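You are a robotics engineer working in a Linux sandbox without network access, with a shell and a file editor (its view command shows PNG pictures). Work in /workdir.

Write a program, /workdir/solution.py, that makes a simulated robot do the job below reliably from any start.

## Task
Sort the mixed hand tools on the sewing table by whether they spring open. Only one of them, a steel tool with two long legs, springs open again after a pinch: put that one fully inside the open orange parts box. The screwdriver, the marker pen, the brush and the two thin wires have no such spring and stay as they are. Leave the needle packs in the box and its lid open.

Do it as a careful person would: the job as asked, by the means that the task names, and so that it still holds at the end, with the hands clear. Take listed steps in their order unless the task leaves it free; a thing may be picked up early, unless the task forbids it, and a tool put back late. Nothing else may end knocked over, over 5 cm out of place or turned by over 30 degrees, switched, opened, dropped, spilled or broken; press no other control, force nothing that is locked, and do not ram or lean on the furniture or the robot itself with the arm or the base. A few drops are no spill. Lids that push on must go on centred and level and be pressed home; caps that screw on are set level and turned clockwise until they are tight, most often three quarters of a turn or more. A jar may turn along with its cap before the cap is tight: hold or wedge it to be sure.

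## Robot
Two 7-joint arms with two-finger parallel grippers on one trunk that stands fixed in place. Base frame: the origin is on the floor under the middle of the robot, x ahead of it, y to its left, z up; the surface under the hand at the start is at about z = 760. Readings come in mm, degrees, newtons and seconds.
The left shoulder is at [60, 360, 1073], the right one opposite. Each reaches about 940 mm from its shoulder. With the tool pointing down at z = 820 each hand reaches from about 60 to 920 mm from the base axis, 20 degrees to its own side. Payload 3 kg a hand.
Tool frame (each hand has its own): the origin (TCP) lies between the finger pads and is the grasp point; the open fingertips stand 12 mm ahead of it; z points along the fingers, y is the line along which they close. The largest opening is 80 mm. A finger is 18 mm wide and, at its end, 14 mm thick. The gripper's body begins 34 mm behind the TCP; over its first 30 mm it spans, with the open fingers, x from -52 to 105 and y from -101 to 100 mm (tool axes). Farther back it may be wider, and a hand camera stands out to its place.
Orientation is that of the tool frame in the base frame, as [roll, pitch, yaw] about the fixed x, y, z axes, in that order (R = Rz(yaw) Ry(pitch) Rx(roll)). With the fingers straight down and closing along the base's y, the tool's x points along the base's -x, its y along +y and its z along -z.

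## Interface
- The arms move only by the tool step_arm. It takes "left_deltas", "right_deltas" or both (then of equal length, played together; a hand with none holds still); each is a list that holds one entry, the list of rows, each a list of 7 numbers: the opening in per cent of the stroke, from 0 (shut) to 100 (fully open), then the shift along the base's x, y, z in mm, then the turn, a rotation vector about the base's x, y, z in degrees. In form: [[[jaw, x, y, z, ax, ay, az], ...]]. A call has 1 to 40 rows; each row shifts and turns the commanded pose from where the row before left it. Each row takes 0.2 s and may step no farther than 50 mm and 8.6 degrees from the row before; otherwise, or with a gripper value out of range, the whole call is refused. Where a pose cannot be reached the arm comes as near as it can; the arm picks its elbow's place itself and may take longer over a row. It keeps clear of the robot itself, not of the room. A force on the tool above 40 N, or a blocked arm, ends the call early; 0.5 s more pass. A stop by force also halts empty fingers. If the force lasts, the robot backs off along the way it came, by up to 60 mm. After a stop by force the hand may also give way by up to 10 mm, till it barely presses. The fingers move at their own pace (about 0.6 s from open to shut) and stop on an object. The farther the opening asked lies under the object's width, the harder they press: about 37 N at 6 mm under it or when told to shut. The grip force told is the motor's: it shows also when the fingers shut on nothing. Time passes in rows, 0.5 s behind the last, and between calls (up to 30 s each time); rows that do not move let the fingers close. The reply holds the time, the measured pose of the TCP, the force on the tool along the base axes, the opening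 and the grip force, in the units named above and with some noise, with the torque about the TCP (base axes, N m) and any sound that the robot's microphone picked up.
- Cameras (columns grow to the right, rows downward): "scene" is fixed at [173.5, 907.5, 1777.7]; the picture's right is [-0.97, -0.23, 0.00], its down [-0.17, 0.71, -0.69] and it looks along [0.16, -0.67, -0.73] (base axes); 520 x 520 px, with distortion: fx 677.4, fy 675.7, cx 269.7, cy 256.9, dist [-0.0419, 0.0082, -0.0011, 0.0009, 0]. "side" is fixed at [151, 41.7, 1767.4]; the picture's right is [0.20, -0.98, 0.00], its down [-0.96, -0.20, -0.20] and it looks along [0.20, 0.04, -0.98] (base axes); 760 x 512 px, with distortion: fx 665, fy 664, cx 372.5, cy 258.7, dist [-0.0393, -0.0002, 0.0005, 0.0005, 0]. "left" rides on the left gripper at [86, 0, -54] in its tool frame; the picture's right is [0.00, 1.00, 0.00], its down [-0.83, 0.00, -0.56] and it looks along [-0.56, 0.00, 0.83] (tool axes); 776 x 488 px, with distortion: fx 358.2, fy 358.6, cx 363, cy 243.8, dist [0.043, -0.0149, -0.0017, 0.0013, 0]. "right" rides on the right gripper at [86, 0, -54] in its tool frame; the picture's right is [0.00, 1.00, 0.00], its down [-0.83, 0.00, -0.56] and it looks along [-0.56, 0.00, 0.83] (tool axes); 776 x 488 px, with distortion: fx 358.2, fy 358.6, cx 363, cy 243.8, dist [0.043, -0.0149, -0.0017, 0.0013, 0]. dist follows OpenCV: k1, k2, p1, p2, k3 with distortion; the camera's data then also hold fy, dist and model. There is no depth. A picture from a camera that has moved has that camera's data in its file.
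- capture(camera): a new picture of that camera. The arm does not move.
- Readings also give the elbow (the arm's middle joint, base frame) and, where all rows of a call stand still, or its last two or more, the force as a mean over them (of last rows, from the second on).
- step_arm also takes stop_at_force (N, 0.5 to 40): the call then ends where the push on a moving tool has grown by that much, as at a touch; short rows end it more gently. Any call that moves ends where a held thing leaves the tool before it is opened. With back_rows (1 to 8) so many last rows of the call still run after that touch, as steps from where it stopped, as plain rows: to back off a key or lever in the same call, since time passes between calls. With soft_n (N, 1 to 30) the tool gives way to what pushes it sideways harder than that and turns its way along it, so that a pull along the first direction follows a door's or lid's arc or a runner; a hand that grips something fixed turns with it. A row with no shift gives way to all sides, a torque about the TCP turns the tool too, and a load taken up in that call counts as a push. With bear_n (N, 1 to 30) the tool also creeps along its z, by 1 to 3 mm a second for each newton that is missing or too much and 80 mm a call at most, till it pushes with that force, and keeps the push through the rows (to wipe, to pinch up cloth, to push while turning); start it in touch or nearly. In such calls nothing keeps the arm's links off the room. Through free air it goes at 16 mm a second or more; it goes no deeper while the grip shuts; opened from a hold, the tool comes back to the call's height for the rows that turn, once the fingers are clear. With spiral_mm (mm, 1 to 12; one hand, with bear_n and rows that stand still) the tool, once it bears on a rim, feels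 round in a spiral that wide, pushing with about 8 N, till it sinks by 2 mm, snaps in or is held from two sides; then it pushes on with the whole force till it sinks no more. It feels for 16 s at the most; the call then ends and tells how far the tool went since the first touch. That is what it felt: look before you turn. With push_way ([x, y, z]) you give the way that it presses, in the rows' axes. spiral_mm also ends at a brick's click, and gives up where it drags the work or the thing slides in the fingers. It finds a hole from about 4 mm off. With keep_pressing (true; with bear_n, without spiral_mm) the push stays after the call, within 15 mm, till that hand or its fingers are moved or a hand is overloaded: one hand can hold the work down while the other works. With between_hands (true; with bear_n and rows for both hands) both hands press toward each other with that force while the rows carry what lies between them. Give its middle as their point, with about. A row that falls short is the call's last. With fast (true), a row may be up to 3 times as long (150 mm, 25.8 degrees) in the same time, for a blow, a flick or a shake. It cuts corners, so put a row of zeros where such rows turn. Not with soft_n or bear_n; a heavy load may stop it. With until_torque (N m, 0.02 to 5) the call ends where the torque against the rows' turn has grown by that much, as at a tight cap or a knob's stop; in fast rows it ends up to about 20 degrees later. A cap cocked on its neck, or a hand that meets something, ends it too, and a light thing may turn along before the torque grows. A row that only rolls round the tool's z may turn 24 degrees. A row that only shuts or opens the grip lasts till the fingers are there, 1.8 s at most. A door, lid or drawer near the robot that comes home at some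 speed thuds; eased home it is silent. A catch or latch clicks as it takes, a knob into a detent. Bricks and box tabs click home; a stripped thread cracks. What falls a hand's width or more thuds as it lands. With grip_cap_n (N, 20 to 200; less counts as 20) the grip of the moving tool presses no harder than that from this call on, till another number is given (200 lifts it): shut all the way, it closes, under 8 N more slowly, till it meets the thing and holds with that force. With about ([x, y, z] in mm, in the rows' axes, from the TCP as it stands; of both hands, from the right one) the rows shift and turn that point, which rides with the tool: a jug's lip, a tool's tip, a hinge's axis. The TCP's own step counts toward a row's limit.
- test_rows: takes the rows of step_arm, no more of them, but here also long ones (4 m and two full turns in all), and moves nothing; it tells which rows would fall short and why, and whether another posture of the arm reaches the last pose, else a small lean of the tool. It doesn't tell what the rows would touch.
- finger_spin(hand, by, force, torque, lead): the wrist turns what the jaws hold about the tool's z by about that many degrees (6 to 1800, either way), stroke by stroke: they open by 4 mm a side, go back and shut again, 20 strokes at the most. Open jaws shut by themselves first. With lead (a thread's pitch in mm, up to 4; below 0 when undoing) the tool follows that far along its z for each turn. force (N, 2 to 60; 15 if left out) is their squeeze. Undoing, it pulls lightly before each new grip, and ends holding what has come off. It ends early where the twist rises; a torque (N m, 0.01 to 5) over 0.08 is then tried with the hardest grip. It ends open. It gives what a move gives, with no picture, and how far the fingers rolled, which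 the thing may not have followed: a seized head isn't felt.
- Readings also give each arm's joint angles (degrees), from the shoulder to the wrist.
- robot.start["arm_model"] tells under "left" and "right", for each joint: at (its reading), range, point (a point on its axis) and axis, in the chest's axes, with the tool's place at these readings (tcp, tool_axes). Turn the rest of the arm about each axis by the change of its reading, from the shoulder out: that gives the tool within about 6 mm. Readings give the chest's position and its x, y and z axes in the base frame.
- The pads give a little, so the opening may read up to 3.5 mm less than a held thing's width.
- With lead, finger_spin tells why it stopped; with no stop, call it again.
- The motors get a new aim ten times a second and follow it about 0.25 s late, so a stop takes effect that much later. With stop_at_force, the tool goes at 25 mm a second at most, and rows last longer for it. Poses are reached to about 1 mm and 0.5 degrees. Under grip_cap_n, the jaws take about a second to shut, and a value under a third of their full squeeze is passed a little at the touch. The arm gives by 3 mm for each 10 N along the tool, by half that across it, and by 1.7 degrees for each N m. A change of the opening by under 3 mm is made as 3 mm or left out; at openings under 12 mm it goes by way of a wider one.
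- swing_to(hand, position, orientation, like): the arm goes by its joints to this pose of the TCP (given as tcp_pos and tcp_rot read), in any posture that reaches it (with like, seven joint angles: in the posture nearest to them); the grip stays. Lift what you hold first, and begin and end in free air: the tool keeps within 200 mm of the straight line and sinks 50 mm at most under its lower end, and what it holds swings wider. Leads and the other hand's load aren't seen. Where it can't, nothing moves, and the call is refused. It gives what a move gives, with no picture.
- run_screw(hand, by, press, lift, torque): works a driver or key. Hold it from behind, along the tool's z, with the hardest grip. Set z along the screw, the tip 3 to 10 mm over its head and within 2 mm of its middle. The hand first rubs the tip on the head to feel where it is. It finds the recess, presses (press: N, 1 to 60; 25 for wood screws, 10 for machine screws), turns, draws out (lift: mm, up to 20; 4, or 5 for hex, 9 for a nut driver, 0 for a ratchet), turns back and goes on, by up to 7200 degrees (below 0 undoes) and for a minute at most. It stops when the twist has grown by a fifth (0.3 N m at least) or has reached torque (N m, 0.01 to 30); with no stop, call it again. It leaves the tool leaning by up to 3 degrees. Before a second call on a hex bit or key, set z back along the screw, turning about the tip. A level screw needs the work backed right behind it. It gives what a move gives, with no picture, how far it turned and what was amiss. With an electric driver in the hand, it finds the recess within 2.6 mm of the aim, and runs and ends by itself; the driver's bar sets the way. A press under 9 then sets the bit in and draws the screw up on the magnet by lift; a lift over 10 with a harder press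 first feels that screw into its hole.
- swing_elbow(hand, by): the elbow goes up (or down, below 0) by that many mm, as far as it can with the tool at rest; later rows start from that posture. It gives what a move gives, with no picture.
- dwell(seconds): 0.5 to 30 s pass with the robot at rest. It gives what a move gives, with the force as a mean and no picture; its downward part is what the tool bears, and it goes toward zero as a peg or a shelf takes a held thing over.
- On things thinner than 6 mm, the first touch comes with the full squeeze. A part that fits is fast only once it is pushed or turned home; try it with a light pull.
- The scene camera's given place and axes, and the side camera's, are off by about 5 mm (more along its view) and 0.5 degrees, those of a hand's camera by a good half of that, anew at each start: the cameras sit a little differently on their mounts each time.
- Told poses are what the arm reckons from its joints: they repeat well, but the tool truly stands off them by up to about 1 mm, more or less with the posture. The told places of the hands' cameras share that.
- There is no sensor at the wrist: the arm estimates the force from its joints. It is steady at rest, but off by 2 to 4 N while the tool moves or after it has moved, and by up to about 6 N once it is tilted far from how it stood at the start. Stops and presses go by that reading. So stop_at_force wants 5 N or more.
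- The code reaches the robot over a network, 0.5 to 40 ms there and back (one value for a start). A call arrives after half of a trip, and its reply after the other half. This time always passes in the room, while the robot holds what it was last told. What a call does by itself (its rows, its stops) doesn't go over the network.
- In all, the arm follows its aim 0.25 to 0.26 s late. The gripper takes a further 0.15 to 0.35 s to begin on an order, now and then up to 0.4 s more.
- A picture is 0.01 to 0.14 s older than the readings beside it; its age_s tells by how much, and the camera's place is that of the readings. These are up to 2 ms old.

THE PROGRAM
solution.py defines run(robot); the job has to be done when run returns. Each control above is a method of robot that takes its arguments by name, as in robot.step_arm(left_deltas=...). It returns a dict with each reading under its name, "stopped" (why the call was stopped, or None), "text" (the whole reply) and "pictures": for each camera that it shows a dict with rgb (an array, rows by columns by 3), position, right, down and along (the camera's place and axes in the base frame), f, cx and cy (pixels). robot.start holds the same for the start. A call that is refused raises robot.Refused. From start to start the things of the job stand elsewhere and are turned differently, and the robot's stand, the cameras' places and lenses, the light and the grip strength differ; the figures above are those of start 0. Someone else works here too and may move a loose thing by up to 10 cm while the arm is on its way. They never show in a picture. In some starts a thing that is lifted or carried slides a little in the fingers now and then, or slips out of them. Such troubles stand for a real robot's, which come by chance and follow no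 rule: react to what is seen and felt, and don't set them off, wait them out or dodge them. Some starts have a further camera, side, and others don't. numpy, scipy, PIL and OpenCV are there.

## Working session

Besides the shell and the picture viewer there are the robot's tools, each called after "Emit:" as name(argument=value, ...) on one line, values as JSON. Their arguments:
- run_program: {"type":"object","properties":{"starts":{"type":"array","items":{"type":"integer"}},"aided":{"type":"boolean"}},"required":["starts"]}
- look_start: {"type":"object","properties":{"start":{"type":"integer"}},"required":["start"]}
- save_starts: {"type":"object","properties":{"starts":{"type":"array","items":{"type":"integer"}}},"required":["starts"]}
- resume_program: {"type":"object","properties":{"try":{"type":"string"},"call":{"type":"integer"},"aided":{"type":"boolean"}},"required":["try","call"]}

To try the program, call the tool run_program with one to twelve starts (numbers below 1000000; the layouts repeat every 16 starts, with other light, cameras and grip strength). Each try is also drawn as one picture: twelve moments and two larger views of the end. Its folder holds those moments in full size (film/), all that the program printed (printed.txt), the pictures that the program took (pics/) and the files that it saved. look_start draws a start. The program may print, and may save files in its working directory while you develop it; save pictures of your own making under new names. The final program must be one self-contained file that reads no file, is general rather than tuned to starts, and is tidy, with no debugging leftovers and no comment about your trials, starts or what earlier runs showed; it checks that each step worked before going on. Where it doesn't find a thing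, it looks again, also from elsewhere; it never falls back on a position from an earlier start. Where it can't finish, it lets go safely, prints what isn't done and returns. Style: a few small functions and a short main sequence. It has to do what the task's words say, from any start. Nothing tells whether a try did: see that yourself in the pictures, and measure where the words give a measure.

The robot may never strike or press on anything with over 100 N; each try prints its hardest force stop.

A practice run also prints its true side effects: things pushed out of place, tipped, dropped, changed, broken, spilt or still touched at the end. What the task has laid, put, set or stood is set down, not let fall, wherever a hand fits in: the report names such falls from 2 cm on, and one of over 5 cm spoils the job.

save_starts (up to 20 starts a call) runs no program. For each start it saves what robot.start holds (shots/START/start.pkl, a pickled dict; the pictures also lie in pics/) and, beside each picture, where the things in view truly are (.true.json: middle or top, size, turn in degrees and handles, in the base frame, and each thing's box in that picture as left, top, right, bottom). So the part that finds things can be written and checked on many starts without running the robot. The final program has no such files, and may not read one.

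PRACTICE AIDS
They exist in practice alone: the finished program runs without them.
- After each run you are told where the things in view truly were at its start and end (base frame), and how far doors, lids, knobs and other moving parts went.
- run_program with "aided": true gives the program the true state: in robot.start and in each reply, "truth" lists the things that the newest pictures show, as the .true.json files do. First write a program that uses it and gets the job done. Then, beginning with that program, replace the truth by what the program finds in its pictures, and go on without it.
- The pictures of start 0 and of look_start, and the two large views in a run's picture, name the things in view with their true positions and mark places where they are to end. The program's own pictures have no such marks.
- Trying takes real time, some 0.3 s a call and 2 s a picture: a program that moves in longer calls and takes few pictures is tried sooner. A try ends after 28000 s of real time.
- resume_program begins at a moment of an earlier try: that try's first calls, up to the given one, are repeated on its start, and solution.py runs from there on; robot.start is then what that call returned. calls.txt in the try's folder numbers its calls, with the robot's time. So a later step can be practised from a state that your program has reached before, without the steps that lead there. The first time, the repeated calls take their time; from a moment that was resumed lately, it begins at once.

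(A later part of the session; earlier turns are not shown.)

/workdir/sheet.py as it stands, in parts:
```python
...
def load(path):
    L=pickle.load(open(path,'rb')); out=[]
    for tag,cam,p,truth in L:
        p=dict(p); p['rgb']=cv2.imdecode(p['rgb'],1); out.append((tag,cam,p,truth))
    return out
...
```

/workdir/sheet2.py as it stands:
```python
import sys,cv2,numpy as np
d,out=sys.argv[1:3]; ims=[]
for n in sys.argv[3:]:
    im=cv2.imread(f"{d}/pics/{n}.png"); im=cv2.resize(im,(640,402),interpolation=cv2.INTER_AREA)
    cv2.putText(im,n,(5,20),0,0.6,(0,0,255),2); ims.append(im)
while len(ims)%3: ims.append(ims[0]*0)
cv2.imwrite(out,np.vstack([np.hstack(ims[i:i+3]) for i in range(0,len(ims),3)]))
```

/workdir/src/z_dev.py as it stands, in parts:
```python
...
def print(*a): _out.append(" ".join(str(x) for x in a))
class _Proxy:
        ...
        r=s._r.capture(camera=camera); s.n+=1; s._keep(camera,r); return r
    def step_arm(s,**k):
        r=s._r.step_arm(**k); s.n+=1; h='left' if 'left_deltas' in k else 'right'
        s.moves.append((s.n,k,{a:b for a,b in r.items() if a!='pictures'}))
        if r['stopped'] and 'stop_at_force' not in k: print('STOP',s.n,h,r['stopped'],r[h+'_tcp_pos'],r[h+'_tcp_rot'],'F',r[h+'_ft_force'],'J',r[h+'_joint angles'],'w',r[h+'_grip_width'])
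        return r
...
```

Emit:
run_program(starts=[228,244,260,276,231,247,226,242,225,229])

```text
start 228: the program ran to its end; ended at 98 s after 39 calls; force stops 0; side effects: none; picture: runs/018_start228/film.png
truly, at the start (base frame, mm): tweezers middle [535.0, -83.0, 764.0], turned 4.0 degrees; parts box middle [561.0, 78.0, 796.0], turned -123.0 degrees; lamp head middle [852.0, -72.0, 1086.0], turned to 0.0 degrees (shut -50.0, open 50.0); parts box lid middle [649.0, 22.0, 901.0], turned to 115.0 degrees (shut 0.0, open 115.0); needle pack middle [585.0, 122.0, 767.0], turned -119.0 degrees; needle pack middle [561.0, 78.0, 767.0], turned -111.0 degrees; right needle tension knob middle [858.0, -181.0, 937.0], turned to 0.0 degrees (shut -120.0, open 120.0); upper looper tension knob middle [858.0, -213.0, 937.0], turned to 0.0 degrees (shut -120.0, open 120.0); left needle tension knob middle [858.0, -149.0, 937.0], turned to 0.0 degrees (shut -120.0, open 120.0); lower looper tension knob middle [858.0, -245.0, 937.0], turned to 0.0 degrees (shut -120.0, open 120.0); needle pack middle [537.0, 34.0, 767.0], turned -103.0 degrees; marker pen middle [500.0, -200.0, 769.0], turned -90.0 degrees; threading wire middle [631.0, -202.0, 762.0], turned -90.0 degrees; machine thread middle [908.0, -335.0, 1065.0]; tweezers arm middle [533.0, -89.0, 764.0], turned to -0.0 degrees (shut 0.0, open 4.0); needle magnet middle [904.0, -315.0, 988.0], turned -70.0 degrees
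truly, at the end (base frame, mm): tweezers middle [559.0, 81.0, 775.0], turned 13.0 degrees; parts box middle [561.0, 78.0, 796.0], turned -123.0 degrees; parts box lid middle [649.0, 22.0, 901.0], turned to 115.0 degrees (shut 0.0, open 115.0); lamp head middle [852.0, -72.0, 1086.0], turned to 0.0 degrees (shut -50.0, open 50.0); tweezers arm middle [558.0, 75.0, 775.0], turned to -0.0 degrees (shut 0.0, open 4.0); needle pack middle [561.0, 78.0, 767.0], turned -111.0 degrees; needle pack middle [585.0, 122.0, 767.0], turned -119.0 degrees; needle pack middle [537.0, 34.0, 767.0], turned -103.0 degrees; collar middle [833.0, 31.0, 802.0], its own corners [[818.0, 57.0, 761.0], [801.0, -14.0, 771.0], [868.0, -16.0, 826.0], [888.0, 74.0, 763.0]], 67% lying open; left needle tension knob middle [858.0, -149.0, 937.0], turned to 0.0 degrees (shut -120.0, open 120.0); needle bar middle [891.0, -66.0, 876.0], slid to 0.0 (shut 0.0, open 20.0); right needle tension knob middle [858.0, -181.0, 937.0], turned to 0.0 degrees (shut -120.0, open 120.0); foot pressure screw middle [958.0, -60.0, 1006.0], turned to 0.0 degrees (shut -180.0, open 180.0); upper looper tension knob middle [858.0, -213.0, 937.0], turned to 0.0 degrees (shut -120.0, open 120.0); threading wire middle [631.0, -202.0, 762.0], turned -90.0 degrees; marker pen middle [500.0, -200.0, 769.0], turned -90.0 degrees
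truly, parts that move: lamp head turns from -50 (shut) to 50 (open) degrees: 0 at the start, 0 to 0 on the way, 0 at the end; parts box lid turns from 0 (shut) to 115 (open) degrees: 115 at the start, 115 to 115 on the way, 115 at the end; right needle tension knob turns from -120 (shut) to 120 (open) degrees: 0 at the start, 0 to 0 on the way, 0 at the end; upper looper tension knob turns from -120 (shut) to 120 (open) degrees: 0 at the start, 0 to 0 on the way, 0 at the end; left needle tension knob turns from -120 (shut) to 120 (open) degrees: 0 at the start, 0 to 0 on the way, 0 at the end; lower looper tension knob turns from -120 (shut) to 120 (open) degrees: 0 at the start, 0 to 0 on the way, 0 at the end; tweezers arm turns from 0 (shut) to 4 (open) degrees: -0 at the start, -0 to 4.3 on the way, -0 at the end; lamp neck turns from -25 (shut) to 70 (open) degrees: 0 at the start, 0 to 0 on the way, 0 at the end
Done: the tweezers lie in the box.

start 244: the program ran to its end; ended at 175 s after 67 calls; force stops 0; side effects: none; picture: runs/018_start244/film.png
truly, at the start (base frame, mm): tweezers middle [535.0, -83.0, 764.0], turned 4.0 degrees; parts box middle [561.0, 78.0, 796.0], turned -123.0 degrees; marker pen middle [500.0, -200.0, 769.0], turned -90.0 degrees; parts box lid middle [649.0, 22.0, 901.0], turned to 115.0 degrees (shut 0.0, open 115.0); threading wire middle [631.0, -202.0, 762.0], turned -90.0 degrees; tweezers arm middle [533.0, -89.0, 764.0], turned to -0.0 degrees (shut 0.0, open 4.0); lint brush middle [630.0, -317.0, 763.0], turned -20.0 degrees; upper looper tension knob middle [858.0, -213.0, 937.0], turned to 0.0 degrees (shut -120.0, open 120.0); right needle tension knob middle [858.0, -181.0, 937.0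], turned to 0.0 degrees (shut -120.0, open 120.0); lower looper tension knob middle [858.0, -245.0, 937.0], turned to 0.0 degrees (shut -120.0, open 120.0); lamp head middle [852.0, -72.0, 1086.0], turned to 0.0 degrees (shut -50.0, open 50.0); left needle tension knob middle [858.0, -149.0, 937.0], turned to 0.0 degrees (shut -120.0, open 120.0); elastic roll middle [738.0, -226.0, 766.0], turned -90.0 degrees; needle pack middle [585.0, 122.0, 767.0], turned -119.0 degrees; needle pack middle [561.0, 78.0, 767.0], turned -111.0 degrees; needle pack middle [537.0, 34.0, 767.0], turned -103.0 degrees
truly, at the end (base frame, mm): tweezers middle [563.0, 75.0, 778.0], turned 7.0 degrees; parts box middle [561.0, 78.0, 796.0], turned -123.0 degrees; parts box lid middle [649.0, 22.0, 901.0], turned to 115.0 degrees (shut 0.0, open 115.0); lamp head middle [852.0, -72.0, 1086.0], turned to 0.0 degrees (shut -50.0, open 50.0); tweezers arm middle [562.0, 74.0, 772.0], turned to -0.0 degrees (shut 0.0, open 4.0); needle pack middle [561.0, 78.0, 767.0], turned -111.0 degrees; needle pack middle [585.0, 122.0, 767.0], turned -119.0 degrees; needle pack middle [537.0, 34.0, 767.0], turned -103.0 degrees; collar middle [833.0, 31.0, 802.0], its own corners [[818.0, 57.0, 761.0], [801.0, -14.0, 771.0], [868.0, -16.0, 826.0], [888.0, 74.0, 763.0]], 67% lying open; left needle tension knob middle [858.0, -149.0, 937.0], turned to 0.0 degrees (shut -120.0, open 120.0); needle bar middle [891.0, -66.0, 876.0], slid to 0.0 (shut 0.0, open 20.0); right needle tension knob middle [858.0, -181.0, 937.0], turned to 0.0 degrees (shut -120.0, open 120.0); foot pressure screw middle [958.0, -60.0, 1006.0], turned to 0.0 degrees (shut -180.0, open 180.0); upper looper tension knob middle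 [858.0, -213.0, 937.0], turned to 0.0 degrees (shut -120.0, open 120.0); threading wire middle [631.0, -202.0, 762.0], turned -90.0 degrees; marker pen middle [500.0, -200.0, 769.0], turned -90.0 degrees
truly, parts that move: parts box lid turns from 0 (shut) to 115 (open) degrees: 115 at the start, 115 to 115 on the way, 115 at the end; tweezers arm turns from 0 (shut) to 4 (open) degrees: -0 at the start, -0 to 3.3 on the way, -0 at the end; upper looper tension knob turns from -120 (shut) to 120 (open) degrees: 0 at the start, 0 to 0 on the way, 0 at the end; right needle tension knob turns from -120 (shut) to 120 (open) degrees: 0 at the start, 0 to 0 on the way, 0 at the end; lower looper tension knob turns from -120 (shut) to 120 (open) degrees: 0 at the start, 0 to 0 on the way, 0 at the end; lamp head turns from -50 (shut) to 50 (open) degrees: 0 at the start, 0 to 0 on the way, 0 at the end; left needle tension knob turns from -120 (shut) to 120 (open) degrees: 0 at the start, 0 to 0 on the way, 0 at the end; lamp neck turns from -25 (shut) to 70 (open) degrees: 0 at the start, 0 to 0 on the way, 0 at the end
Done: the tweezers lie in the box.

start 260: the program ran to its end; ended at 97 s after 39 calls; force stops 0; side effects: none; picture: runs/018_start260/film.png
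truly, at the start (base frame, mm): tweezers middle [535.0, -83.0, 764.0], turned 4.0 degrees; parts box middle [561.0, 78.0, 796.0], turned -123.0 degrees; upper looper tension knob middle [858.0, -213.0, 937.0], turned to 0.0 degrees (shut -120.0, open 120.0); lamp head middle [852.0, -72.0, 1086.0], turned to 0.0 degrees (shut -50.0, open 50.0); lower looper tension knob middle [858.0, -245.0, 937.0], turned to 0.0 degrees (shut -120.0, open 120.0); right needle tension knob middle [858.0, -181.0, 937.0], turned to 0.0 degrees (shut -120.0, open 120.0); left needle tension knob middle [858.0, -149.0, 937.0], turned to 0.0 degrees (shut -120.0, open 120.0); parts box lid middle [649.0, 22.0, 901.0], turned to 115.0 degrees (shut 0.0, open 115.0); threading wire middle [631.0, -202.0, 762.0], turned -90.0 degrees; marker pen middle [500.0, -200.0, 769.0], turned -90.0 degrees; lint brush middle [630.0, -317.0, 763.0], turned -20.0 degrees; needle magnet middle [904.0, -315.0, 988.0], turned -70.0 degrees; elastic roll middle [738.0, -226.0, 766.0], turned -90.0 degrees; tweezers arm middle [533.0, -89.0, 764.0], turned to -0.0 degrees (shut 0.0, open 4.0); looper cover middle [867.0, -184.0, 845.0], turned to -0.0 degrees (shut 0.0, open 80.0); needle pack middle [585.0, 122.0, 767.0], turned -119.0 degrees
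truly, at the end (base frame, mm): tweezers middle [561.0, 90.0, 773.0], turned 13.0 degrees; parts box middle [561.0, 78.0, 796.0], turned -123.0 degrees; parts box lid middle [649.0, 22.0, 901.0], turned to 115.0 degrees (shut 0.0, open 115.0); lamp head middle [852.0, -72.0, 1086.0], turned to 0.0 degrees (shut -50.0, open 50.0); tweezers arm middle [559.0, 89.0, 779.0], turned to -0.0 degrees (shut 0.0, open 4.0); needle pack middle [561.0, 78.0, 767.0], turned -111.0 degrees; needle pack middle [585.0, 122.0, 767.0], turned -119.0 degrees; needle pack middle [537.0, 34.0, 767.0], turned -103.0 degrees; collar middle [833.0, 31.0, 802.0], its own corners [[818.0, 57.0, 761.0], [801.0, -14.0, 771.0], [868.0, -16.0, 826.0], [888.0, 74.0, 763.0]], 67% lying open; left needle tension knob middle [858.0, -149.0, 937.0], turned to 0.0 degrees (shut -120.0, open 120.0); needle bar middle [891.0, -66.0, 876.0], slid to 0.0 (shut 0.0, open 20.0); right needle tension knob middle [858.0, -181.0, 937.0], turned to 0.0 degrees (shut -120.0, open 120.0); upper looper tension knob middle [858.0, -213.0, 937.0], turned to 0.0 degrees (shut -120.0, open 120.0); threading wire middle [631.0, -202.0, 762.0], turned -90.0 degrees; marker pen middle [500.0, -200.0, 769.0], turned -90.0 degrees; cloth trimming middle [830.0, -118.0, 766.0]
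truly, parts that move: upper looper tension knob turns from -120 (shut) to 120 (open) degrees: 0 at the start, 0 to 0 on the way, 0 at the end; lamp head turns from -50 (shut) to 50 (open) degrees: 0 at the start, 0 to 0 on the way, 0 at the end; lower looper tension knob turns from -120 (shut) to 120 (open) degrees: 0 at the start, 0 to 0 on the way, 0 at the end; right needle tension knob turns from -120 (shut) to 120 (open) degrees: 0 at the start, 0 to 0 on the way, 0 at the end; left needle tension knob turns from -120 (shut) to 120 (open) degrees: 0 at the start, 0 to 0 on the way, 0 at the end; parts box lid turns from 0 (shut) to 115 (open) degrees: 115 at the start, 115 to 115 on the way, 115 at the end; tweezers arm turns from 0 (shut) to 4 (open) degrees: -0 at the start, -0 to 4.3 on the way, -0 at the end; looper cover turns from 0 (shut) to 80 (open) degrees: -0 at the start, -0 to -0 on the way, -0 at the end
Done: the tweezers lie in the box.

start 276: the program ran to its end; ended at 137 s after 54 calls; force stops 0; side effects: none; picture: runs/018_start276/film.png
truly, at the start (base frame, mm): tweezers middle [535.0, -83.0, 764.0], turned 4.0 degrees; parts box middle [561.0, 78.0, 796.0], turned -123.0 degrees; parts box lid middle [649.0, 22.0, 901.0], turned to 115.0 degrees (shut 0.0, open 115.0); needle pack middle [585.0, 122.0, 767.0], turned -119.0 degrees; machine thread middle [908.0, -335.0, 1065.0]; lower looper tension knob middle [858.0, -245.0, 937.0], turned to 0.0 degrees (shut -120.0, open 120.0); needle pack middle [561.0, 78.0, 767.0], turned -111.0 degrees; upper looper tension knob middle [858.0, -213.0, 937.0], turned to 0.0 degrees (shut -120.0, open 120.0); needle magnet middle [904.0, -315.0, 988.0], turned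 -70.0 degrees; right needle tension knob middle [858.0, -181.0, 937.0], turned to 0.0 degrees (shut -120.0, open 120.0); needle pack middle [537.0, 34.0, 767.0], turned -103.0 degrees; lint brush middle [630.0, -317.0, 763.0], turned -20.0 degrees; machine thread middle [942.0, -307.0, 1065.0]; left needle tension knob middle [858.0, -149.0, 937.0], turned to 0.0 degrees (shut -120.0, open 120.0); cross screwdriver middle [580.0, -450.0, 775.0], turned -90.0 degrees; threading wire middle [631.0, -202.0, 762.0], turned -90.0 degrees
truly, at the end (base frame, mm): tweezers middle [558.0, 80.0, 775.0], turned 12.0 degrees; parts box middle [561.0, 78.0, 796.0], turned -123.0 degrees; parts box lid middle [649.0, 22.0, 901.0], turned to 115.0 degrees (shut 0.0, open 115.0); tweezers arm middle [557.0, 74.0, 775.0], turned to -0.0 degrees (shut 0.0, open 4.0); needle pack middle [561.0, 78.0, 767.0], turned -111.0 degrees; needle pack middle [585.0, 122.0, 767.0], turned -119.0 degrees; needle pack middle [537.0, 34.0, 767.0], turned -103.0 degrees; collar middle [833.0, 31.0, 802.0], its own corners [[818.0, 57.0, 761.0], [801.0, -14.0, 771.0], [868.0, -16.0, 826.0], [888.0, 74.0, 763.0]], 67% lying open; left needle tension knob middle [858.0, -149.0, 937.0], turned to 0.0 degrees (shut -120.0, open 120.0); needle bar middle [891.0, -66.0, 876.0], slid to 0.0 (shut 0.0, open 20.0); threading wire middle [631.0, -202.0, 762.0], turned -90.0 degrees; marker pen middle [500.0, -200.0, 769.0], turned -90.0 degrees; cloth trimming middle [822.0, -118.0, 766.0]; cloth trimming middle [830.0, -118.0, 766.0]; shirt front piece middle [865.0, 230.0, 763.0], its own corners [[741.0, 349.0, 763.0], [775.0, 117.0, 763.0], [1031.0, 167.0, 761.0], [927.0, 322.0, 765.0]], 100% lying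 open; trimmings tray middle [834.0, -118.0, 766.0], turned -90.0 degrees
truly, parts that move: parts box lid turns from 0 (shut) to 115 (open) degrees: 115 at the start, 115 to 115 on the way, 115 at the end; lower looper tension knob turns from -120 (shut) to 120 (open) degrees: 0 at the start, 0 to 0 on the way, 0 at the end; upper looper tension knob turns from -120 (shut) to 120 (open) degrees: 0 at the start, 0 to 0 on the way, 0 at the end; right needle tension knob turns from -120 (shut) to 120 (open) degrees: 0 at the start, 0 to 0 on the way, 0 at the end; left needle tension knob turns from -120 (shut) to 120 (open) degrees: 0 at the start, 0 to 0 on the way, 0 at the end; plus key slides from 0 (shut) to 2 (open) mm: -0 at the start, -0 to -0 on the way, -0 at the end; tweezers arm turns from 0 (shut) to 4 (open) degrees: -0 at the start, -0 to 4.3 on the way, -0 at the end; needle bar slides from 0 (shut) to 20 (open) mm: 0 at the start, 0 to 0 on the way, 0 at the end
Done: the tweezers lie in the box.

start 231: the program ran to its end; ended at 219 s after 82 calls; force stops 1, the hardest at 40 N; side effects: none; picture: runs/018_start231/film.png
truly, at the start (base frame, mm): tweezers middle [587.0, -101.0, 764.0], turned 175.0 degrees; parts box middle [533.0, 58.0, 796.0], turned -114.0 degrees; parts box lid middle [628.0, 15.0, 901.0], turned to 115.0 degrees (shut 0.0, open 115.0); needle pack middle [550.0, 105.0, 767.0], turned -110.0 degrees; needle pack middle [533.0, 58.0, 767.0], turned -102.0 degrees; lamp head middle [852.0, -122.0, 1086.0], turned to 0.0 degrees (shut -50.0, open 50.0); marker pen middle [500.0, -250.0, 769.0], turned -90.0 degrees; upper looper tension knob middle [858.0, -263.0, 937.0], turned to 0.0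 degrees (shut -120.0, open 120.0); lower looper tension knob middle [858.0, -295.0, 937.0], turned to 0.0 degrees (shut -120.0, open 120.0); needle pack middle [516.0, 11.0, 767.0], turned -94.0 degrees; right needle tension knob middle [858.0, -231.0, 937.0], turned to 0.0 degrees (shut -120.0, open 120.0); left needle tension knob middle [858.0, -199.0, 937.0], turned to 0.0 degrees (shut -120.0, open 120.0); threading wire middle [631.0, -252.0, 762.0], turned -90.0 degrees; machine thread middle [908.0, -385.0, 1065.0]; shirt front piece middle [865.0, 180.0, 763.0], its own corners [[741.0, 299.0, 763.0], [775.0, 68.0, 763.0], [1031.0, 118.0, 761.0], [927.0, 272.0, 765.0]], 100% lying open; lint brush middle [630.0, -367.0, 763.0], turned -20.0 degrees
truly, at the end (base frame, mm): tweezers middle [531.0, 63.0, 773.0], turned -154.0 degrees; parts box middle [533.0, 58.0, 796.0], turned -114.0 degrees; parts box lid middle [628.0, 15.0, 901.0], turned to 115.0 degrees (shut 0.0, open 115.0); tweezers arm middle [533.0, 64.0, 779.0], turned to -0.0 degrees (shut 0.0, open 4.0); needle pack middle [533.0, 58.0, 767.0], turned -102.0 degrees; needle pack middle [550.0, 105.0, 767.0], turned -110.0 degrees; needle pack middle [516.0, 11.0, 767.0], turned -94.0 degrees; lamp head middle [852.0, -122.0, 1086.0], turned to 0.0 degrees (shut -50.0, open 50.0); collar middle [833.0, -19.0, 802.0], its own corners [[818.0, 7.0, 761.0], [801.0, -64.0, 771.0], [868.0, -66.0, 826.0], [888.0, 25.0, 763.0]], 67% lying open; left needle tension knob middle [858.0, -199.0, 937.0], turned to 0.0 degrees (shut -120.0, open 120.0); needle bar middle [891.0, -116.0, 876.0], slid to 0.0 (shut 0.0, open 20.0); cross screwdriver middle [580.0, -500.0, 775.0], turned -90.0 degrees; right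 needle tension knob middle [858.0, -231.0, 937.0], turned to 0.0 degrees (shut -120.0, open 120.0); marker pen middle [500.0, -250.0, 769.0], turned -90.0 degrees; threading wire middle [631.0, -252.0, 762.0], turned -90.0 degrees
truly, parts that move: parts box lid turns from 0 (shut) to 115 (open) degrees: 115 at the start, 115 to 115 on the way, 115 at the end; lamp head turns from -50 (shut) to 50 (open) degrees: 0 at the start, 0 to 0 on the way, 0 at the end; upper looper tension knob turns from -120 (shut) to 120 (open) degrees: 0 at the start, 0 to 0 on the way, 0 at the end; lower looper tension knob turns from -120 (shut) to 120 (open) degrees: 0 at the start, 0 to 0 on the way, 0 at the end; right needle tension knob turns from -120 (shut) to 120 (open) degrees: 0 at the start, 0 to 0 on the way, 0 at the end; left needle tension knob turns from -120 (shut) to 120 (open) degrees: 0 at the start, 0 to 0 on the way, 0 at the end; tweezers arm turns from 0 (shut) to 4 (open) degrees: -0 at the start, -0 to 4.3 on the way, -0 at the end; lamp neck turns from -25 (shut) to 70 (open) degrees: 0 at the start, 0 to 0 on the way, 0 at the end
Done: the tweezers lie in the box.

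start 247: the program ran to its end; ended at 174 s after 67 calls; force stops 0; side effects: none; picture: runs/018_start247/film.png
truly, at the start (base frame, mm): tweezers middle [586.0, -101.0, 764.0], turned 175.0 degrees; parts box middle [533.0, 58.0, 796.0], turned -114.0 degrees; parts box lid middle [628.0, 15.0, 901.0], turned to 115.0 degrees (shut 0.0, open 115.0); marker pen middle [500.0, -250.0, 769.0], turned -90.0 degrees; needle pack middle [550.0, 105.0, 767.0], turned -110.0 degrees; needle pack middle [533.0, 58.0, 767.0], turned -102.0 degrees; needle pack middle [516.0, 11.0, 767.0], turned -94.0 degrees; threading wire middle [631.0, -252.0, 762.0], turned -90.0 degrees; lint brush middle [630.0, -367.0, 763.0], turned -20.0 degrees; tweezers arm middle [589.0, -96.0, 764.0], turned to -0.0 degrees (shut 0.0, open 4.0); cross screwdriver middle [580.0, -500.0, 775.0], turned -90.0 degrees; lamp head middle [852.0, -122.0, 1086.0], turned to 0.0 degrees (shut -50.0, open 50.0); elastic roll middle [738.0, -276.0, 766.0], turned -90.0 degrees; upper looper tension knob middle [858.0, -263.0, 937.0], turned to 0.0 degrees (shut -120.0, open 120.0); lower looper tension knob middle [858.0, -295.0, 937.0], turned to 0.0 degrees (shut -120.0, open 120.0); right needle tension knob middle [858.0, -231.0, 937.0], turned to 0.0 degrees (shut -120.0, open 120.0)
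truly, at the end (base frame, mm): tweezers middle [522.0, 68.0, 774.0], turned -76.0 degrees; parts box middle [533.0, 58.0, 796.0], turned -114.0 degrees; parts box lid middle [628.0, 15.0, 901.0], turned to 115.0 degrees (shut 0.0, open 115.0); tweezers arm middle [521.0, 71.0, 779.0], turned to -0.0 degrees (shut 0.0, open 4.0); needle pack middle [533.0, 58.0, 767.0], turned -102.0 degrees; needle pack middle [550.0, 105.0, 767.0], turned -110.0 degrees; needle pack middle [516.0, 11.0, 767.0], turned -94.0 degrees; lamp head middle [852.0, -122.0, 1086.0], turned to 0.0 degrees (shut -50.0, open 50.0); collar middle [833.0, -19.0, 802.0], its own corners [[818.0, 7.0, 761.0], [801.0, -64.0, 771.0], [868.0, -66.0, 826.0], [888.0, 24.0, 763.0]], 67% lying open; left needle tension knob middle [858.0, -199.0, 937.0], turned to 0.0 degrees (shut -120.0, open 120.0); needle bar middle [891.0, -116.0, 876.0], slid to 0.0 (shut 0.0, open 20.0); right needle tension knob middle [858.0, -231.0, 937.0], turned to 0.0 degrees (shut -120.0, open 120.0); foot pressure screw middle [958.0, -110.0, 1006.0], turned to 0.0 degrees (shut -180.0, open 180.0); marker pen middle [500.0, -250.0, 769.0], turned -90.0 degrees; cross screwdriver middle [580.0, -500.0, 775.0], turned -90.0 degrees; threading wire middle [631.0, -252.0, 762.0], turned -90.0 degrees
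truly, parts that move: parts box lid turns from 0 (shut) to 115 (open) degrees: 115 at the start, 115 to 115 on the way, 115 at the end; tweezers arm turns from 0 (shut) to 4 (open) degrees: -0 at the start, -0 to 0.5 on the way, -0 at the end; lamp head turns from -50 (shut) to 50 (open) degrees: 0 at the start, 0 to 0 on the way, 0 at the end; upper looper tension knob turns from -120 (shut) to 120 (open) degrees: 0 at the start, 0 to 0 on the way, 0 at the end; lower looper tension knob turns from -120 (shut) to 120 (open) degrees: 0 at the start, 0 to 0 on the way, 0 at the end; right needle tension knob turns from -120 (shut) to 120 (open) degrees: 0 at the start, 0 to 0 on the way, 0 at the end; left needle tension knob turns from -120 (shut) to 120 (open) degrees: 0 at the start, 0 to 0 on the way, 0 at the end; lamp neck turns from -25 (shut) to 70 (open) degrees: 0 at the start, 0 to 0 on the way, 0 at the end
Done: the tweezers lie in the box.

start 226: the program ran to its end; ended at 259 s after 106 calls; force stops 0; side effects: none; picture: runs/018_start226/film.png
truly, at the start (base frame, mm): tweezers middle [601.0, 103.0, 764.0], turned -169.0 degrees; parts box middle [507.0, 287.0, 796.0], turned 170.0 degrees; parts box lid middle [489.0, 184.0, 901.0], turned to 115.0 degrees (shut 0.0, open 115.0); needle pack middle [507.0, 287.0, 767.0], turned -178.0 degrees; needle pack middle [557.0, 282.0, 767.0], turned 174.0 degrees; needle pack middle [457.0, 292.0, 767.0], turned -170.0 degrees; marker pen middle [450.0, -200.0, 769.0], turned -90.0 degrees; left needle tension knob middle [808.0, -149.0, 937.0], turned to 0.0 degrees (shut -120.0, open 120.0); tweezers arm middle [602.0, 109.0, 764.0], turned to -0.0 degrees (shut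 0.0, open 4.0); threading wire middle [581.0, -202.0, 762.0], turned -90.0 degrees; right needle tension knob middle [808.0, -181.0, 937.0], turned to 0.0 degrees (shut -120.0, open 120.0); upper looper tension knob middle [808.0, -213.0, 937.0], turned to 0.0 degrees (shut -120.0, open 120.0); lower looper tension knob middle [808.0, -245.0, 937.0], turned to 0.0 degrees (shut -120.0, open 120.0); needle bar middle [841.0, -66.0, 876.0], slid to 0.0 (shut 0.0, open 20.0); collar middle [783.0, 31.0, 802.0], its own corners [[768.0, 57.0, 761.0], [751.0, -14.0, 771.0], [818.0, -16.0, 826.0], [838.0, 74.0, 763.0]], 67% lying open; elastic roll middle [688.0, -226.0, 766.0], turned -90.0 degrees
truly, at the end (base frame, mm): tweezers middle [514.0, 285.0, 774.0], turned -137.0 degrees; parts box middle [507.0, 287.0, 796.0], turned 170.0 degrees; parts box lid middle [489.0, 184.0, 901.0], turned to 115.0 degrees (shut 0.0, open 115.0); tweezers arm middle [517.0, 287.0, 779.0], turned to -0.0 degrees (shut 0.0, open 4.0); needle pack middle [507.0, 287.0, 767.0], turned -178.0 degrees; needle pack middle [557.0, 282.0, 767.0], turned 174.0 degrees; needle pack middle [457.0, 292.0, 767.0], turned -170.0 degrees; shirt front piece middle [815.0, 230.0, 763.0], its own corners [[691.0, 349.0, 763.0], [725.0, 117.0, 763.0], [981.0, 167.0, 761.0], [877.0, 322.0, 765.0]], 100% lying open; cross screwdriver middle [530.0, -450.0, 775.0], turned -90.0 degrees
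truly, parts that move: parts box lid turns from 0 (shut) to 115 (open) degrees: 115 at the start, 115 to 115 on the way, 115 at the end; left needle tension knob turns from -120 (shut) to 120 (open) degrees: 0 at the start, 0 to 0 on the way, 0 at the end; tweezers arm turns from 0 (shut) to 4 (open) degrees: -0 at the start, -0 to 4.4 on the way, -0 at the end; right needle tension knob turns from -120 (shut) to 120 (open) degrees: 0 at the start, 0 to 0 on the way, 0 at the end; upper looper tension knob turns from -120 (shut) to 120 (open) degrees: 0 at the start, 0 to 0 on the way, 0 at the end; lower looper tension knob turns from -120 (shut) to 120 (open) degrees: 0 at the start, 0 to 0 on the way, 0 at the end; needle bar slides from 0 (shut) to 20 (open) mm: 0 at the start, 0 to 0 on the way, 0 at the end; looper cover turns from 0 (shut) to 80 (open) degrees: -0 at the start, -0 to -0 on the way, -0 at the end
Done: the tweezers lie in the box.

start 242: the program ran to its end; ended at 147 s after 55 calls; force stops 0; side effects: none; picture: runs/018_start242/film.png
truly, at the start (base frame, mm): tweezers middle [601.0, 103.0, 764.0], turned -169.0 degrees; parts box middle [507.0, 287.0, 796.0], turned 170.0 degrees; lamp head middle [802.0, -72.0, 1086.0], turned to 0.0 degrees (shut -50.0, open 50.0); left needle tension knob middle [808.0, -149.0, 937.0], turned to 0.0 degrees (shut -120.0, open 120.0); right needle tension knob middle [808.0, -181.0, 937.0], turned to 0.0 degrees (shut -120.0, open 120.0); lamp neck middle [897.0, -182.0, 1052.0], turned to 0.0 degrees (shut -25.0, open 70.0); upper looper tension knob middle [808.0, -213.0, 937.0], turned to 0.0 degrees (shut -120.0, open 120.0); foot pressure screw middle [908.0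, -60.0, 1006.0], turned to 0.0 degrees (shut -180.0, open 180.0); lower looper tension knob middle [808.0, -245.0, 937.0], turned to 0.0 degrees (shut -120.0, open 120.0); parts box lid middle [489.0, 184.0, 901.0], turned to 115.0 degrees (shut 0.0, open 115.0); oil plug middle [924.0, -155.0, 996.0], turned -90.0 degrees; machine thread middle [930.0, -247.0, 1075.0]; machine thread middle [951.0, -202.0, 1075.0]; machine thread middle [858.0, -335.0, 1065.0]; needle bar middle [841.0, -66.0, 876.0], slid to 0.0 (shut 0.0, open 20.0); needle magnet middle [854.0, -315.0, 988.0], turned -70.0 degrees
truly, at the end (base frame, mm): tweezers middle [497.0, 286.0, 774.0], turned 45.0 degrees; parts box middle [507.0, 287.0, 796.0], turned 170.0 degrees; parts box lid middle [489.0, 184.0, 901.0], turned to 115.0 degrees (shut 0.0, open 115.0); tweezers arm middle [495.0, 284.0, 779.0], turned to -0.0 degrees (shut 0.0, open 4.0); needle pack middle [507.0, 287.0, 767.0], turned -178.0 degrees; needle pack middle [557.0, 282.0, 767.0], turned 174.0 degrees; needle pack middle [457.0, 292.0, 767.0], turned -170.0 degrees; shirt front piece middle [815.0, 230.0, 763.0], its own corners [[691.0, 349.0, 763.0], [725.0, 117.0, 763.0], [981.0, 167.0, 761.0], [877.0, 322.0, 765.0]], 100% lying open; cross screwdriver middle [530.0, -450.0, 775.0], turned -90.0 degrees
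truly, parts that move: lamp head turns from -50 (shut) to 50 (open) degrees: 0 at the start, 0 to 0 on the way, 0 at the end; left needle tension knob turns from -120 (shut) to 120 (open) degrees: 0 at the start, 0 to 0 on the way, 0 at the end; right needle tension knob turns from -120 (shut) to 120 (open) degrees: 0 at the start, 0 to 0 on the way, 0 at the end; lamp neck turns from -25 (shut) to 70 (open) degrees: 0 at the start, 0 to 0 on the way, 0 at the end; upper looper tension knob turns from -120 (shut) to 120 (open) degrees: 0 at the start, 0 to 0 on the way, 0 at the end; foot pressure screw turns from -180 (shut) to 180 (open) degrees: 0 at the start, 0 to 0 on the way, 0 at the end; lower looper tension knob turns from -120 (shut) to 120 (open) degrees: 0 at the start, 0 to 0 on the way, 0 at the end; parts box lid turns from 0 (shut) to 115 (open) degrees: 115 at the start, 115 to 115 on the way, 115 at the end
Done: the tweezers lie in the box.

start 225: the program ran to its end; ended at 52 s after 24 calls; force stops 0; side effects: none; picture: runs/018_start225/film.png
truly, at the start (base frame, mm): tweezers middle [672.0, -110.0, 764.0], turned -4.0 degrees; parts box middle [523.0, 73.0, 796.0], turned -85.0 degrees; lower looper tension knob middle [858.0, -295.0, 937.0], turned to 0.0 degrees (shut -120.0, open 120.0); lint brush middle [630.0, -367.0, 763.0], turned -20.0 degrees; upper looper tension knob middle [858.0, -263.0, 937.0], turned to 0.0 degrees (shut -120.0, open 120.0); parts box lid middle [627.0, 82.0, 901.0], turned to 115.0 degrees (shut 0.0, open 115.0); threading wire middle [631.0, -252.0, 762.0], turned -90.0 degrees; right needle tension knob middle [858.0, -231.0, 937.0], turned to 0.0 degrees (shut -120.0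, open 120.0); marker pen middle [500.0, -250.0, 769.0], turned -90.0 degrees; cross screwdriver middle [580.0, -500.0, 775.0], turned -90.0 degrees; left needle tension knob middle [858.0, -199.0, 937.0], turned to 0.0 degrees (shut -120.0, open 120.0); elastic roll middle [738.0, -276.0, 766.0], turned -90.0 degrees; lamp head middle [852.0, -122.0, 1086.0], turned to 0.0 degrees (shut -50.0, open 50.0); minus key middle [880.0, -330.0, 840.0], slid to -0.0 (shut 0.0, open 2.0); plus key middle [880.0, -374.0, 840.0], slid to -0.0 (shut 0.0, open 2.0); looper cover middle [867.0, -234.0, 845.0], turned to -0.0 degrees (shut 0.0, open 80.0)
truly, at the end (base frame, mm): tweezers middle [476.0, 78.0, 766.0], turned 97.0 degrees; parts box middle [524.0, 67.0, 796.0], turned -84.0 degrees; parts box lid middle [627.0, 77.0, 901.0], turned to 115.0 degrees (shut 0.0, open 115.0); needle pack middle [524.0, 67.0, 767.0], turned -72.0 degrees; tweezers arm middle [477.0, 76.0, 772.0], turned to -0.0 degrees (shut 0.0, open 4.0); needle pack middle [515.0, 116.0, 767.0], turned -80.0 degrees; needle pack middle [532.0, 18.0, 767.0], turned -64.0 degrees; lamp head middle [852.0, -122.0, 1086.0], turned to 0.0 degrees (shut -50.0, open 50.0); collar middle [833.0, -19.0, 802.0], its own corners [[818.0, 7.0, 761.0], [801.0, -64.0, 771.0], [868.0, -66.0, 826.0], [888.0, 24.0, 763.0]], 67% lying open; left needle tension knob middle [858.0, -199.0, 937.0], turned to 0.0 degrees (shut -120.0, open 120.0); needle bar middle [891.0, -116.0, 876.0], slid to 0.0 (shut 0.0, open 20.0); cross screwdriver middle [580.0, -500.0, 775.0], turned -90.0 degrees
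truly, parts that move: lower looper tension knob turns from -120 (shut) to 120 (open) degrees: 0 at the start, 0 to 0 on the way, 0 at the end; upper looper tension knob turns from -120 (shut) to 120 (open) degrees: 0 at the start, 0 to 0 on the way, 0 at the end; parts box lid turns from 0 (shut) to 115 (open) degrees: 115 at the start, 115 to 115 on the way, 115 at the end; right needle tension knob turns from -120 (shut) to 120 (open) degrees: 0 at the start, 0 to 0 on the way, 0 at the end; left needle tension knob turns from -120 (shut) to 120 (open) degrees: 0 at the start, 0 to 0 on the way, 0 at the end; lamp head turns from -50 (shut) to 50 (open) degrees: 0 at the start, 0 to 0 on the way, 0 at the end; minus key slides from 0 (shut) to 2 (open) mm: -0 at the start, -0 to -0 on the way, -0 at the end; plus key slides from 0 (shut) to 2 (open) mm: -0 at the start, -0 to -0 on the way, -0 at the end
Done: the tweezers lie in the box.

start 229: the program ran to its end; ended at 87 s after 36 calls; force stops 0; side effects: none; picture: runs/018_start229/film.png
truly, at the start (base frame, mm): tweezers middle [660.0, -88.0, 764.0], turned 170.0 degrees; parts box middle [554.0, 210.0, 796.0], turned 68.0 degrees; parts box lid middle [457.0, 248.0, 901.0], turned to 115.0 degrees (shut 0.0, open 115.0); lamp head middle [852.0, -72.0, 1086.0], turned to 0.0 degrees (shut -50.0, open 50.0); marker pen middle [500.0, -200.0, 769.0], turned -90.0 degrees; needle pack middle [569.0, 258.0, 767.0], turned 88.0 degrees; needle pack middle [554.0, 210.0, 767.0], turned 80.0 degrees; left needle tension knob middle [858.0, -149.0, 937.0], turned to 0.0 degrees (shut -120.0, open 120.0); needle pack middle [539.0, 162.0, 767.0], turned 72.0 degrees; right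 needle tension knob middle [858.0, -181.0, 937.0], turned to 0.0 degrees (shut -120.0, open 120.0); threading wire middle [631.0, -202.0, 762.0], turned -90.0 degrees; tweezers arm middle [663.0, -82.0, 764.0], turned to -0.0 degrees (shut 0.0, open 4.0); upper looper tension knob middle [858.0, -213.0, 937.0], turned to 0.0 degrees (shut -120.0, open 120.0); lower looper tension knob middle [858.0, -245.0, 937.0], turned to 0.0 degrees (shut -120.0, open 120.0); lint brush middle [630.0, -317.0, 763.0], turned -20.0 degrees; elastic roll middle [738.0, -226.0, 766.0], turned -90.0 degrees
truly, at the end (base frame, mm): tweezers middle [555.0, 213.0, 775.0], turned 27.0 degrees; parts box middle [554.0, 210.0, 796.0], turned 68.0 degrees; parts box lid middle [457.0, 248.0, 901.0], turned to 115.0 degrees (shut 0.0, open 115.0); tweezers arm middle [555.0, 207.0, 775.0], turned to -0.0 degrees (shut 0.0, open 4.0); needle pack middle [554.0, 210.0, 767.0], turned 80.0 degrees; needle pack middle [569.0, 258.0, 767.0], turned 88.0 degrees; needle pack middle [539.0, 162.0, 767.0], turned 72.0 degrees; lamp head middle [852.0, -72.0, 1086.0], turned to 0.0 degrees (shut -50.0, open 50.0); collar middle [833.0, 31.0, 802.0], its own corners [[818.0, 57.0, 761.0], [801.0, -14.0, 771.0], [868.0, -16.0, 826.0], [888.0, 74.0, 763.0]], 67% lying open; shirt front piece middle [865.0, 230.0, 763.0], its own corners [[741.0, 349.0, 763.0], [775.0, 117.0, 763.0], [1031.0, 167.0, 761.0], [927.0, 322.0, 765.0]], 100% lying open
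truly, parts that move: parts box lid turns from 0 (shut) to 115 (open) degrees: 115 at the start, 115 to 115 on the way, 115 at the end; lamp head turns from -50 (shut) to 50 (open) degrees: 0 at the start, 0 to 0 on the way, 0 at the end; left needle tension knob turns from -120 (shut) to 120 (open) degrees: 0 at the start, 0 to 0 on the way, 0 at the end; right needle tension knob turns from -120 (shut) to 120 (open) degrees: 0 at the start, 0 to 0 on the way, 0 at the end; tweezers arm turns from 0 (shut) to 4 (open) degrees: -0 at the start, -0 to 4.4 on the way, -0 at the end; upper looper tension knob turns from -120 (shut) to 120 (open) degrees: 0 at the start, 0 to 0 on the way, 0 at the end; lower looper tension knob turns from -120 (shut) to 120 (open) degrees: 0 at the start, 0 to 0 on the way, 0 at the end; looper cover turns from 0 (shut) to 80 (open) degrees: -0 at the start, -0 to -0 on the way, -0 at the end
Done: the tweezers lie in the box.
```

View /workdir/runs/018_start225/film.png

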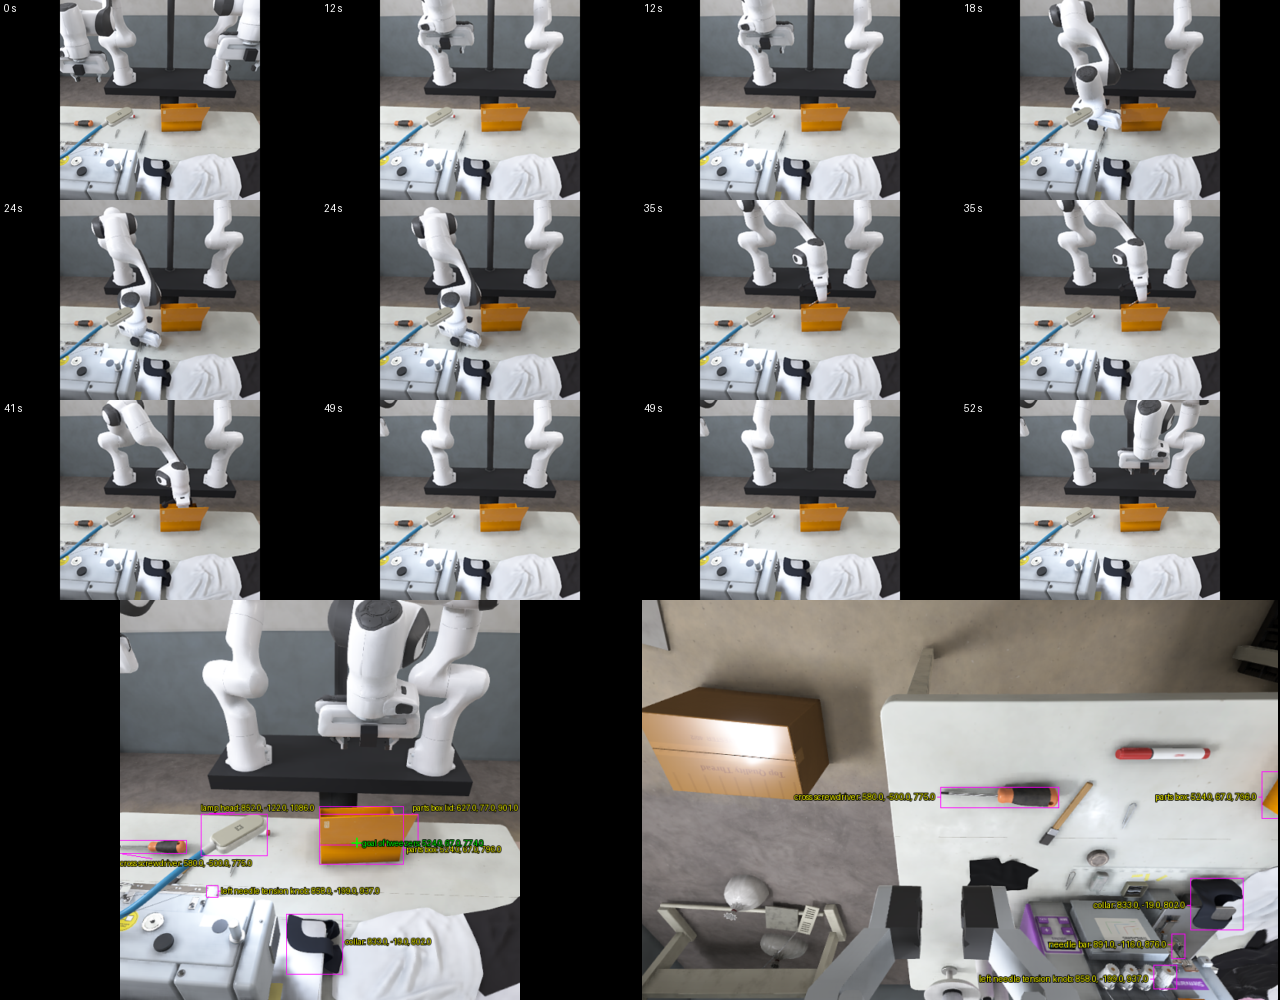

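```bash
cd /workdir && cat runs/018_start225/calls.txt | tr '\n' ';'; ls runs/018_start225/pics | grep png | tr '\n' ' '; echo; cat runs/018_start231/calls.txt | sed 's/step_arm/m/;s/capture/C/' | tr '\n' ';'; ls runs/018_start231/pics | grep png| tr '\n' ' '; cat src/z_dev.py
```

```text
1 1.6 s step_arm;2 3.5 s step_arm;3 3.5 s capture;4 3.6 s capture;5 12.0 s step_arm;6 13.8 s step_arm;7 18.4 s step_arm;8 18.5 s capture;9 20.1 s step_arm;10 20.1 s capture;11 21.4 s step_arm;12 23.8 s step_arm;13 24.7 s step_arm;14 26.2 s step_arm;15 27.6 s step_arm;16 35.5 s step_arm;17 35.5 s capture;18 37.2 s step_arm;19 41.0 s step_arm;20 42.3 s step_arm;21 44.6 s step_arm;22 48.6 s step_arm;23 52.0 s step_arm;24 52.1 s capture;000_left.png 000_right.png 000_scene.png 000_side.png 003_left.png 004_right.png 010_right.png 012_right.png 021_right.png 030_left.png 
1 1.6 s m;2 3.1 s m;3 3.1 s C;4 3.2 s C;5 16.2 s m;6 18.2 s m;7 24.6 s m;8 24.6 s C;9 26.3 s m;10 26.3 s C;11 28.6 s m;12 29.5 s m;13 31.6 s m;14 35.7 s m;15 38.8 s m;16 38.8 s C;17 38.9 s C;18 51.6 s m;19 53.7 s m;20 61.1 s m;21 61.1 s C;22 62.8 s m;23 62.8 s C;24 64.0 s m;25 66.5 s m;26 70.7 s m;27 73.2 s m;28 75.3 s m;29 80.1 s m;30 82.8 s m;31 82.8 s C;32 82.9 s C;33 96.1 s m;34 97.8 s m;35 104.3 s m;36 104.3 s C;37 106.0 s m;38 106.0 s C;39 107.2 s m;40 109.9 s m;41 114.1 s m;42 116.7 s m;43 118.4 s m;44 122.7 s m;45 125.5 s m;46 125.6 s C;47 125.6 s C;48 138.3 s m;49 140.3 s m;50 145.4 s m;51 145.4 s C;52 147.1 s m;53 147.1 s C;54 148.3 s m;55 151.0 s m;56 155.2 s m;57 157.7 s m;58 159.4 s m;59 162.2 s m;60 165.7 s m;61 165.7 s C;62 165.7 s C;63 174.3 s m;64 176.0 s m;65 185.0 s m;66 185.0 s C;67 186.7 s m;68 186.7 s C;69 187.9 s m;70 190.4 s m;71 191.4 s m;72 193.3 s m;73 194.6 s m;74 200.8 s m;75 200.8 s C;76 202.6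 s m;77 206.5 s m;78 208.0 s m;79 210.5 s m;80 212.5 s m;81 218.7 s m;82 218.8 s C;000_left.png 000_right.png 000_scene.png 000_side.png 003_left.png 004_right.png 010_left.png 012_left.png 020_left.png 021_right.png 027_right.png 029_right.png 040_left.png 041_right.png 047_right.png 049_right.png 060_left.png 061_right.png 066_right.png 069_right.png 079_left.png 080_right.png 085_left.png 088_left.png 096_left.png 104_left.png 

# ---- development wrapper
import pickle as _pickle, traceback as _tb, time as _time, builtins as _b
np.set_printoptions(suppress=True,precision=1,linewidth=200)
_out=[]
def print(*a): _out.append(" ".join(str(x) for x in a))
class _Proxy:
    def __init__(s,robot):
        s._r=robot; s.start=robot.start; s.Refused=robot.Refused; s.log=[]; s.moves=[]; s.tag='start'; s.n=0
        for cam in robot.start['pictures']: s._keep(cam,robot.start)
    def _keep(s,cam,r):
        p=dict(r['pictures'][cam]); p['rgb']=cv2.imencode('.png',p['rgb'])[1]; s.log.append((s.tag,cam,p,r.get('truth')))
    def capture(s,camera):
        import sys
        f=sys._getframe(1); s.tag=f.f_locals.get('tag') or f.f_back.f_code.co_name
        r=s._r.capture(camera=camera); s.n+=1; s._keep(camera,r); return r
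    def step_arm(s,**k):
        r=s._r.step_arm(**k); s.n+=1; h='left' if 'left_deltas' in k else 'right'
        s.moves.append((s.n,k,{a:b for a,b in r.items() if a!='pictures'}))
        if r['stopped'] and 'stop_at_force' not in k: print('STOP',s.n,h,r['stopped'],r[h+'_tcp_pos'],r[h+'_tcp_rot'],'F',r[h+'_ft_force'],'J',r[h+'_joint angles'],'w',r[h+'_grip_width'])
        return r
    def __getattr__(s,n): return getattr(s._r,n)
_run=run
def run(robot):
    p=_Proxy(robot); t=_time.process_time()
    try: _run(p)
    except Exception: print(_tb.format_exc()); _b.print('CRASH')
    finally:
        print('cpu',_time.process_time()-t)
        _pickle.dump(p.log,open('log.pkl','wb')); _pickle.dump(p.moves,open('moves.pkl','wb')); open('out.txt','w').write("\n".join(_out)+"\n")
def _r(x):
    if isinstance(x,Plan): return f"s{x.score:.0f} m{x.margin:.0f} {x.hand} {x.pose} o{x.opening:.0f} {x.grip and (round(x.grip.long),x.grip.tilt)} {x.shift}"
    if isinstance(x,(float,np.floating)): return f"{x:.2f}"
    if isinstance(x,tuple): return "("+" ".join(_r(y) for y in x)+")"
    return str(x)
def _trace(name,extra=None):
    f=globals()[name]
    def g(*a,**k):
        r=f(*a,**k); print(name,_r(r),*(extra(*a) if extra else ())); return r
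    globals()[name]=g
_arm=lambda a,*_:(a.pose,'w',a.width)
for _n in ('come_over','touch_down','pinch','set_down','deliver','slide'): _trace(_n,_arm)
for _n in ('find_box','find_edge','best_bar','box_mismatch','choose','seen_in_box'): _trace(_n)
_cap=_Proxy.capture
def _capture(s,camera):
    import sys
    tag=sys._getframe(2).f_code.co_name
    if tag=='<listcomp>': tag='on_table'
    r=_cap(s,camera); th={t['name']:t for t in r.get('truth') or []}
    t=th.get('tweezers'); b=th.get('parts box')
    print('PIC',len(s.log)-1,tag,camera,'call',s.n,*(('TRUE',t['centre'],t['yaw'],t['tilt']) if t else ()),*(('box',b['centre'][:2],b['yaw']) if b else ()))
    return r
_Proxy.capture=_capture
```

```bash
cd /workdir && python sheet2.py runs/018_start225 v/a.png 003_left 004_right 010_right 012_right 021_right 030_left; python - <<'E'
import json
for n in ('010_right','012_right','021_right'):
    d=json.load(open(f'/workdir/runs/018_start225/pics/{n}.json')); print(n,{k:d[k] for k in ('position','right','along')})
E
```

```text
010_right {'position': [616.7, -90.9, 946.4], 'right': [0.2598, 0.9657, 0.0018], 'along': [0.4433, -0.1177, -0.8887]}
012_right {'position': [619.5, -86.3, 881.1], 'right': [0.3558, 0.9345, 0.001], 'along': [0.4299, -0.1626, -0.8881]}
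021_right {'position': [498.8, -19.1, 955.0], 'right': [-0.9973, -0.0734, -0.0014], 'along': [-0.0484, 0.6721, -0.7388]}
```

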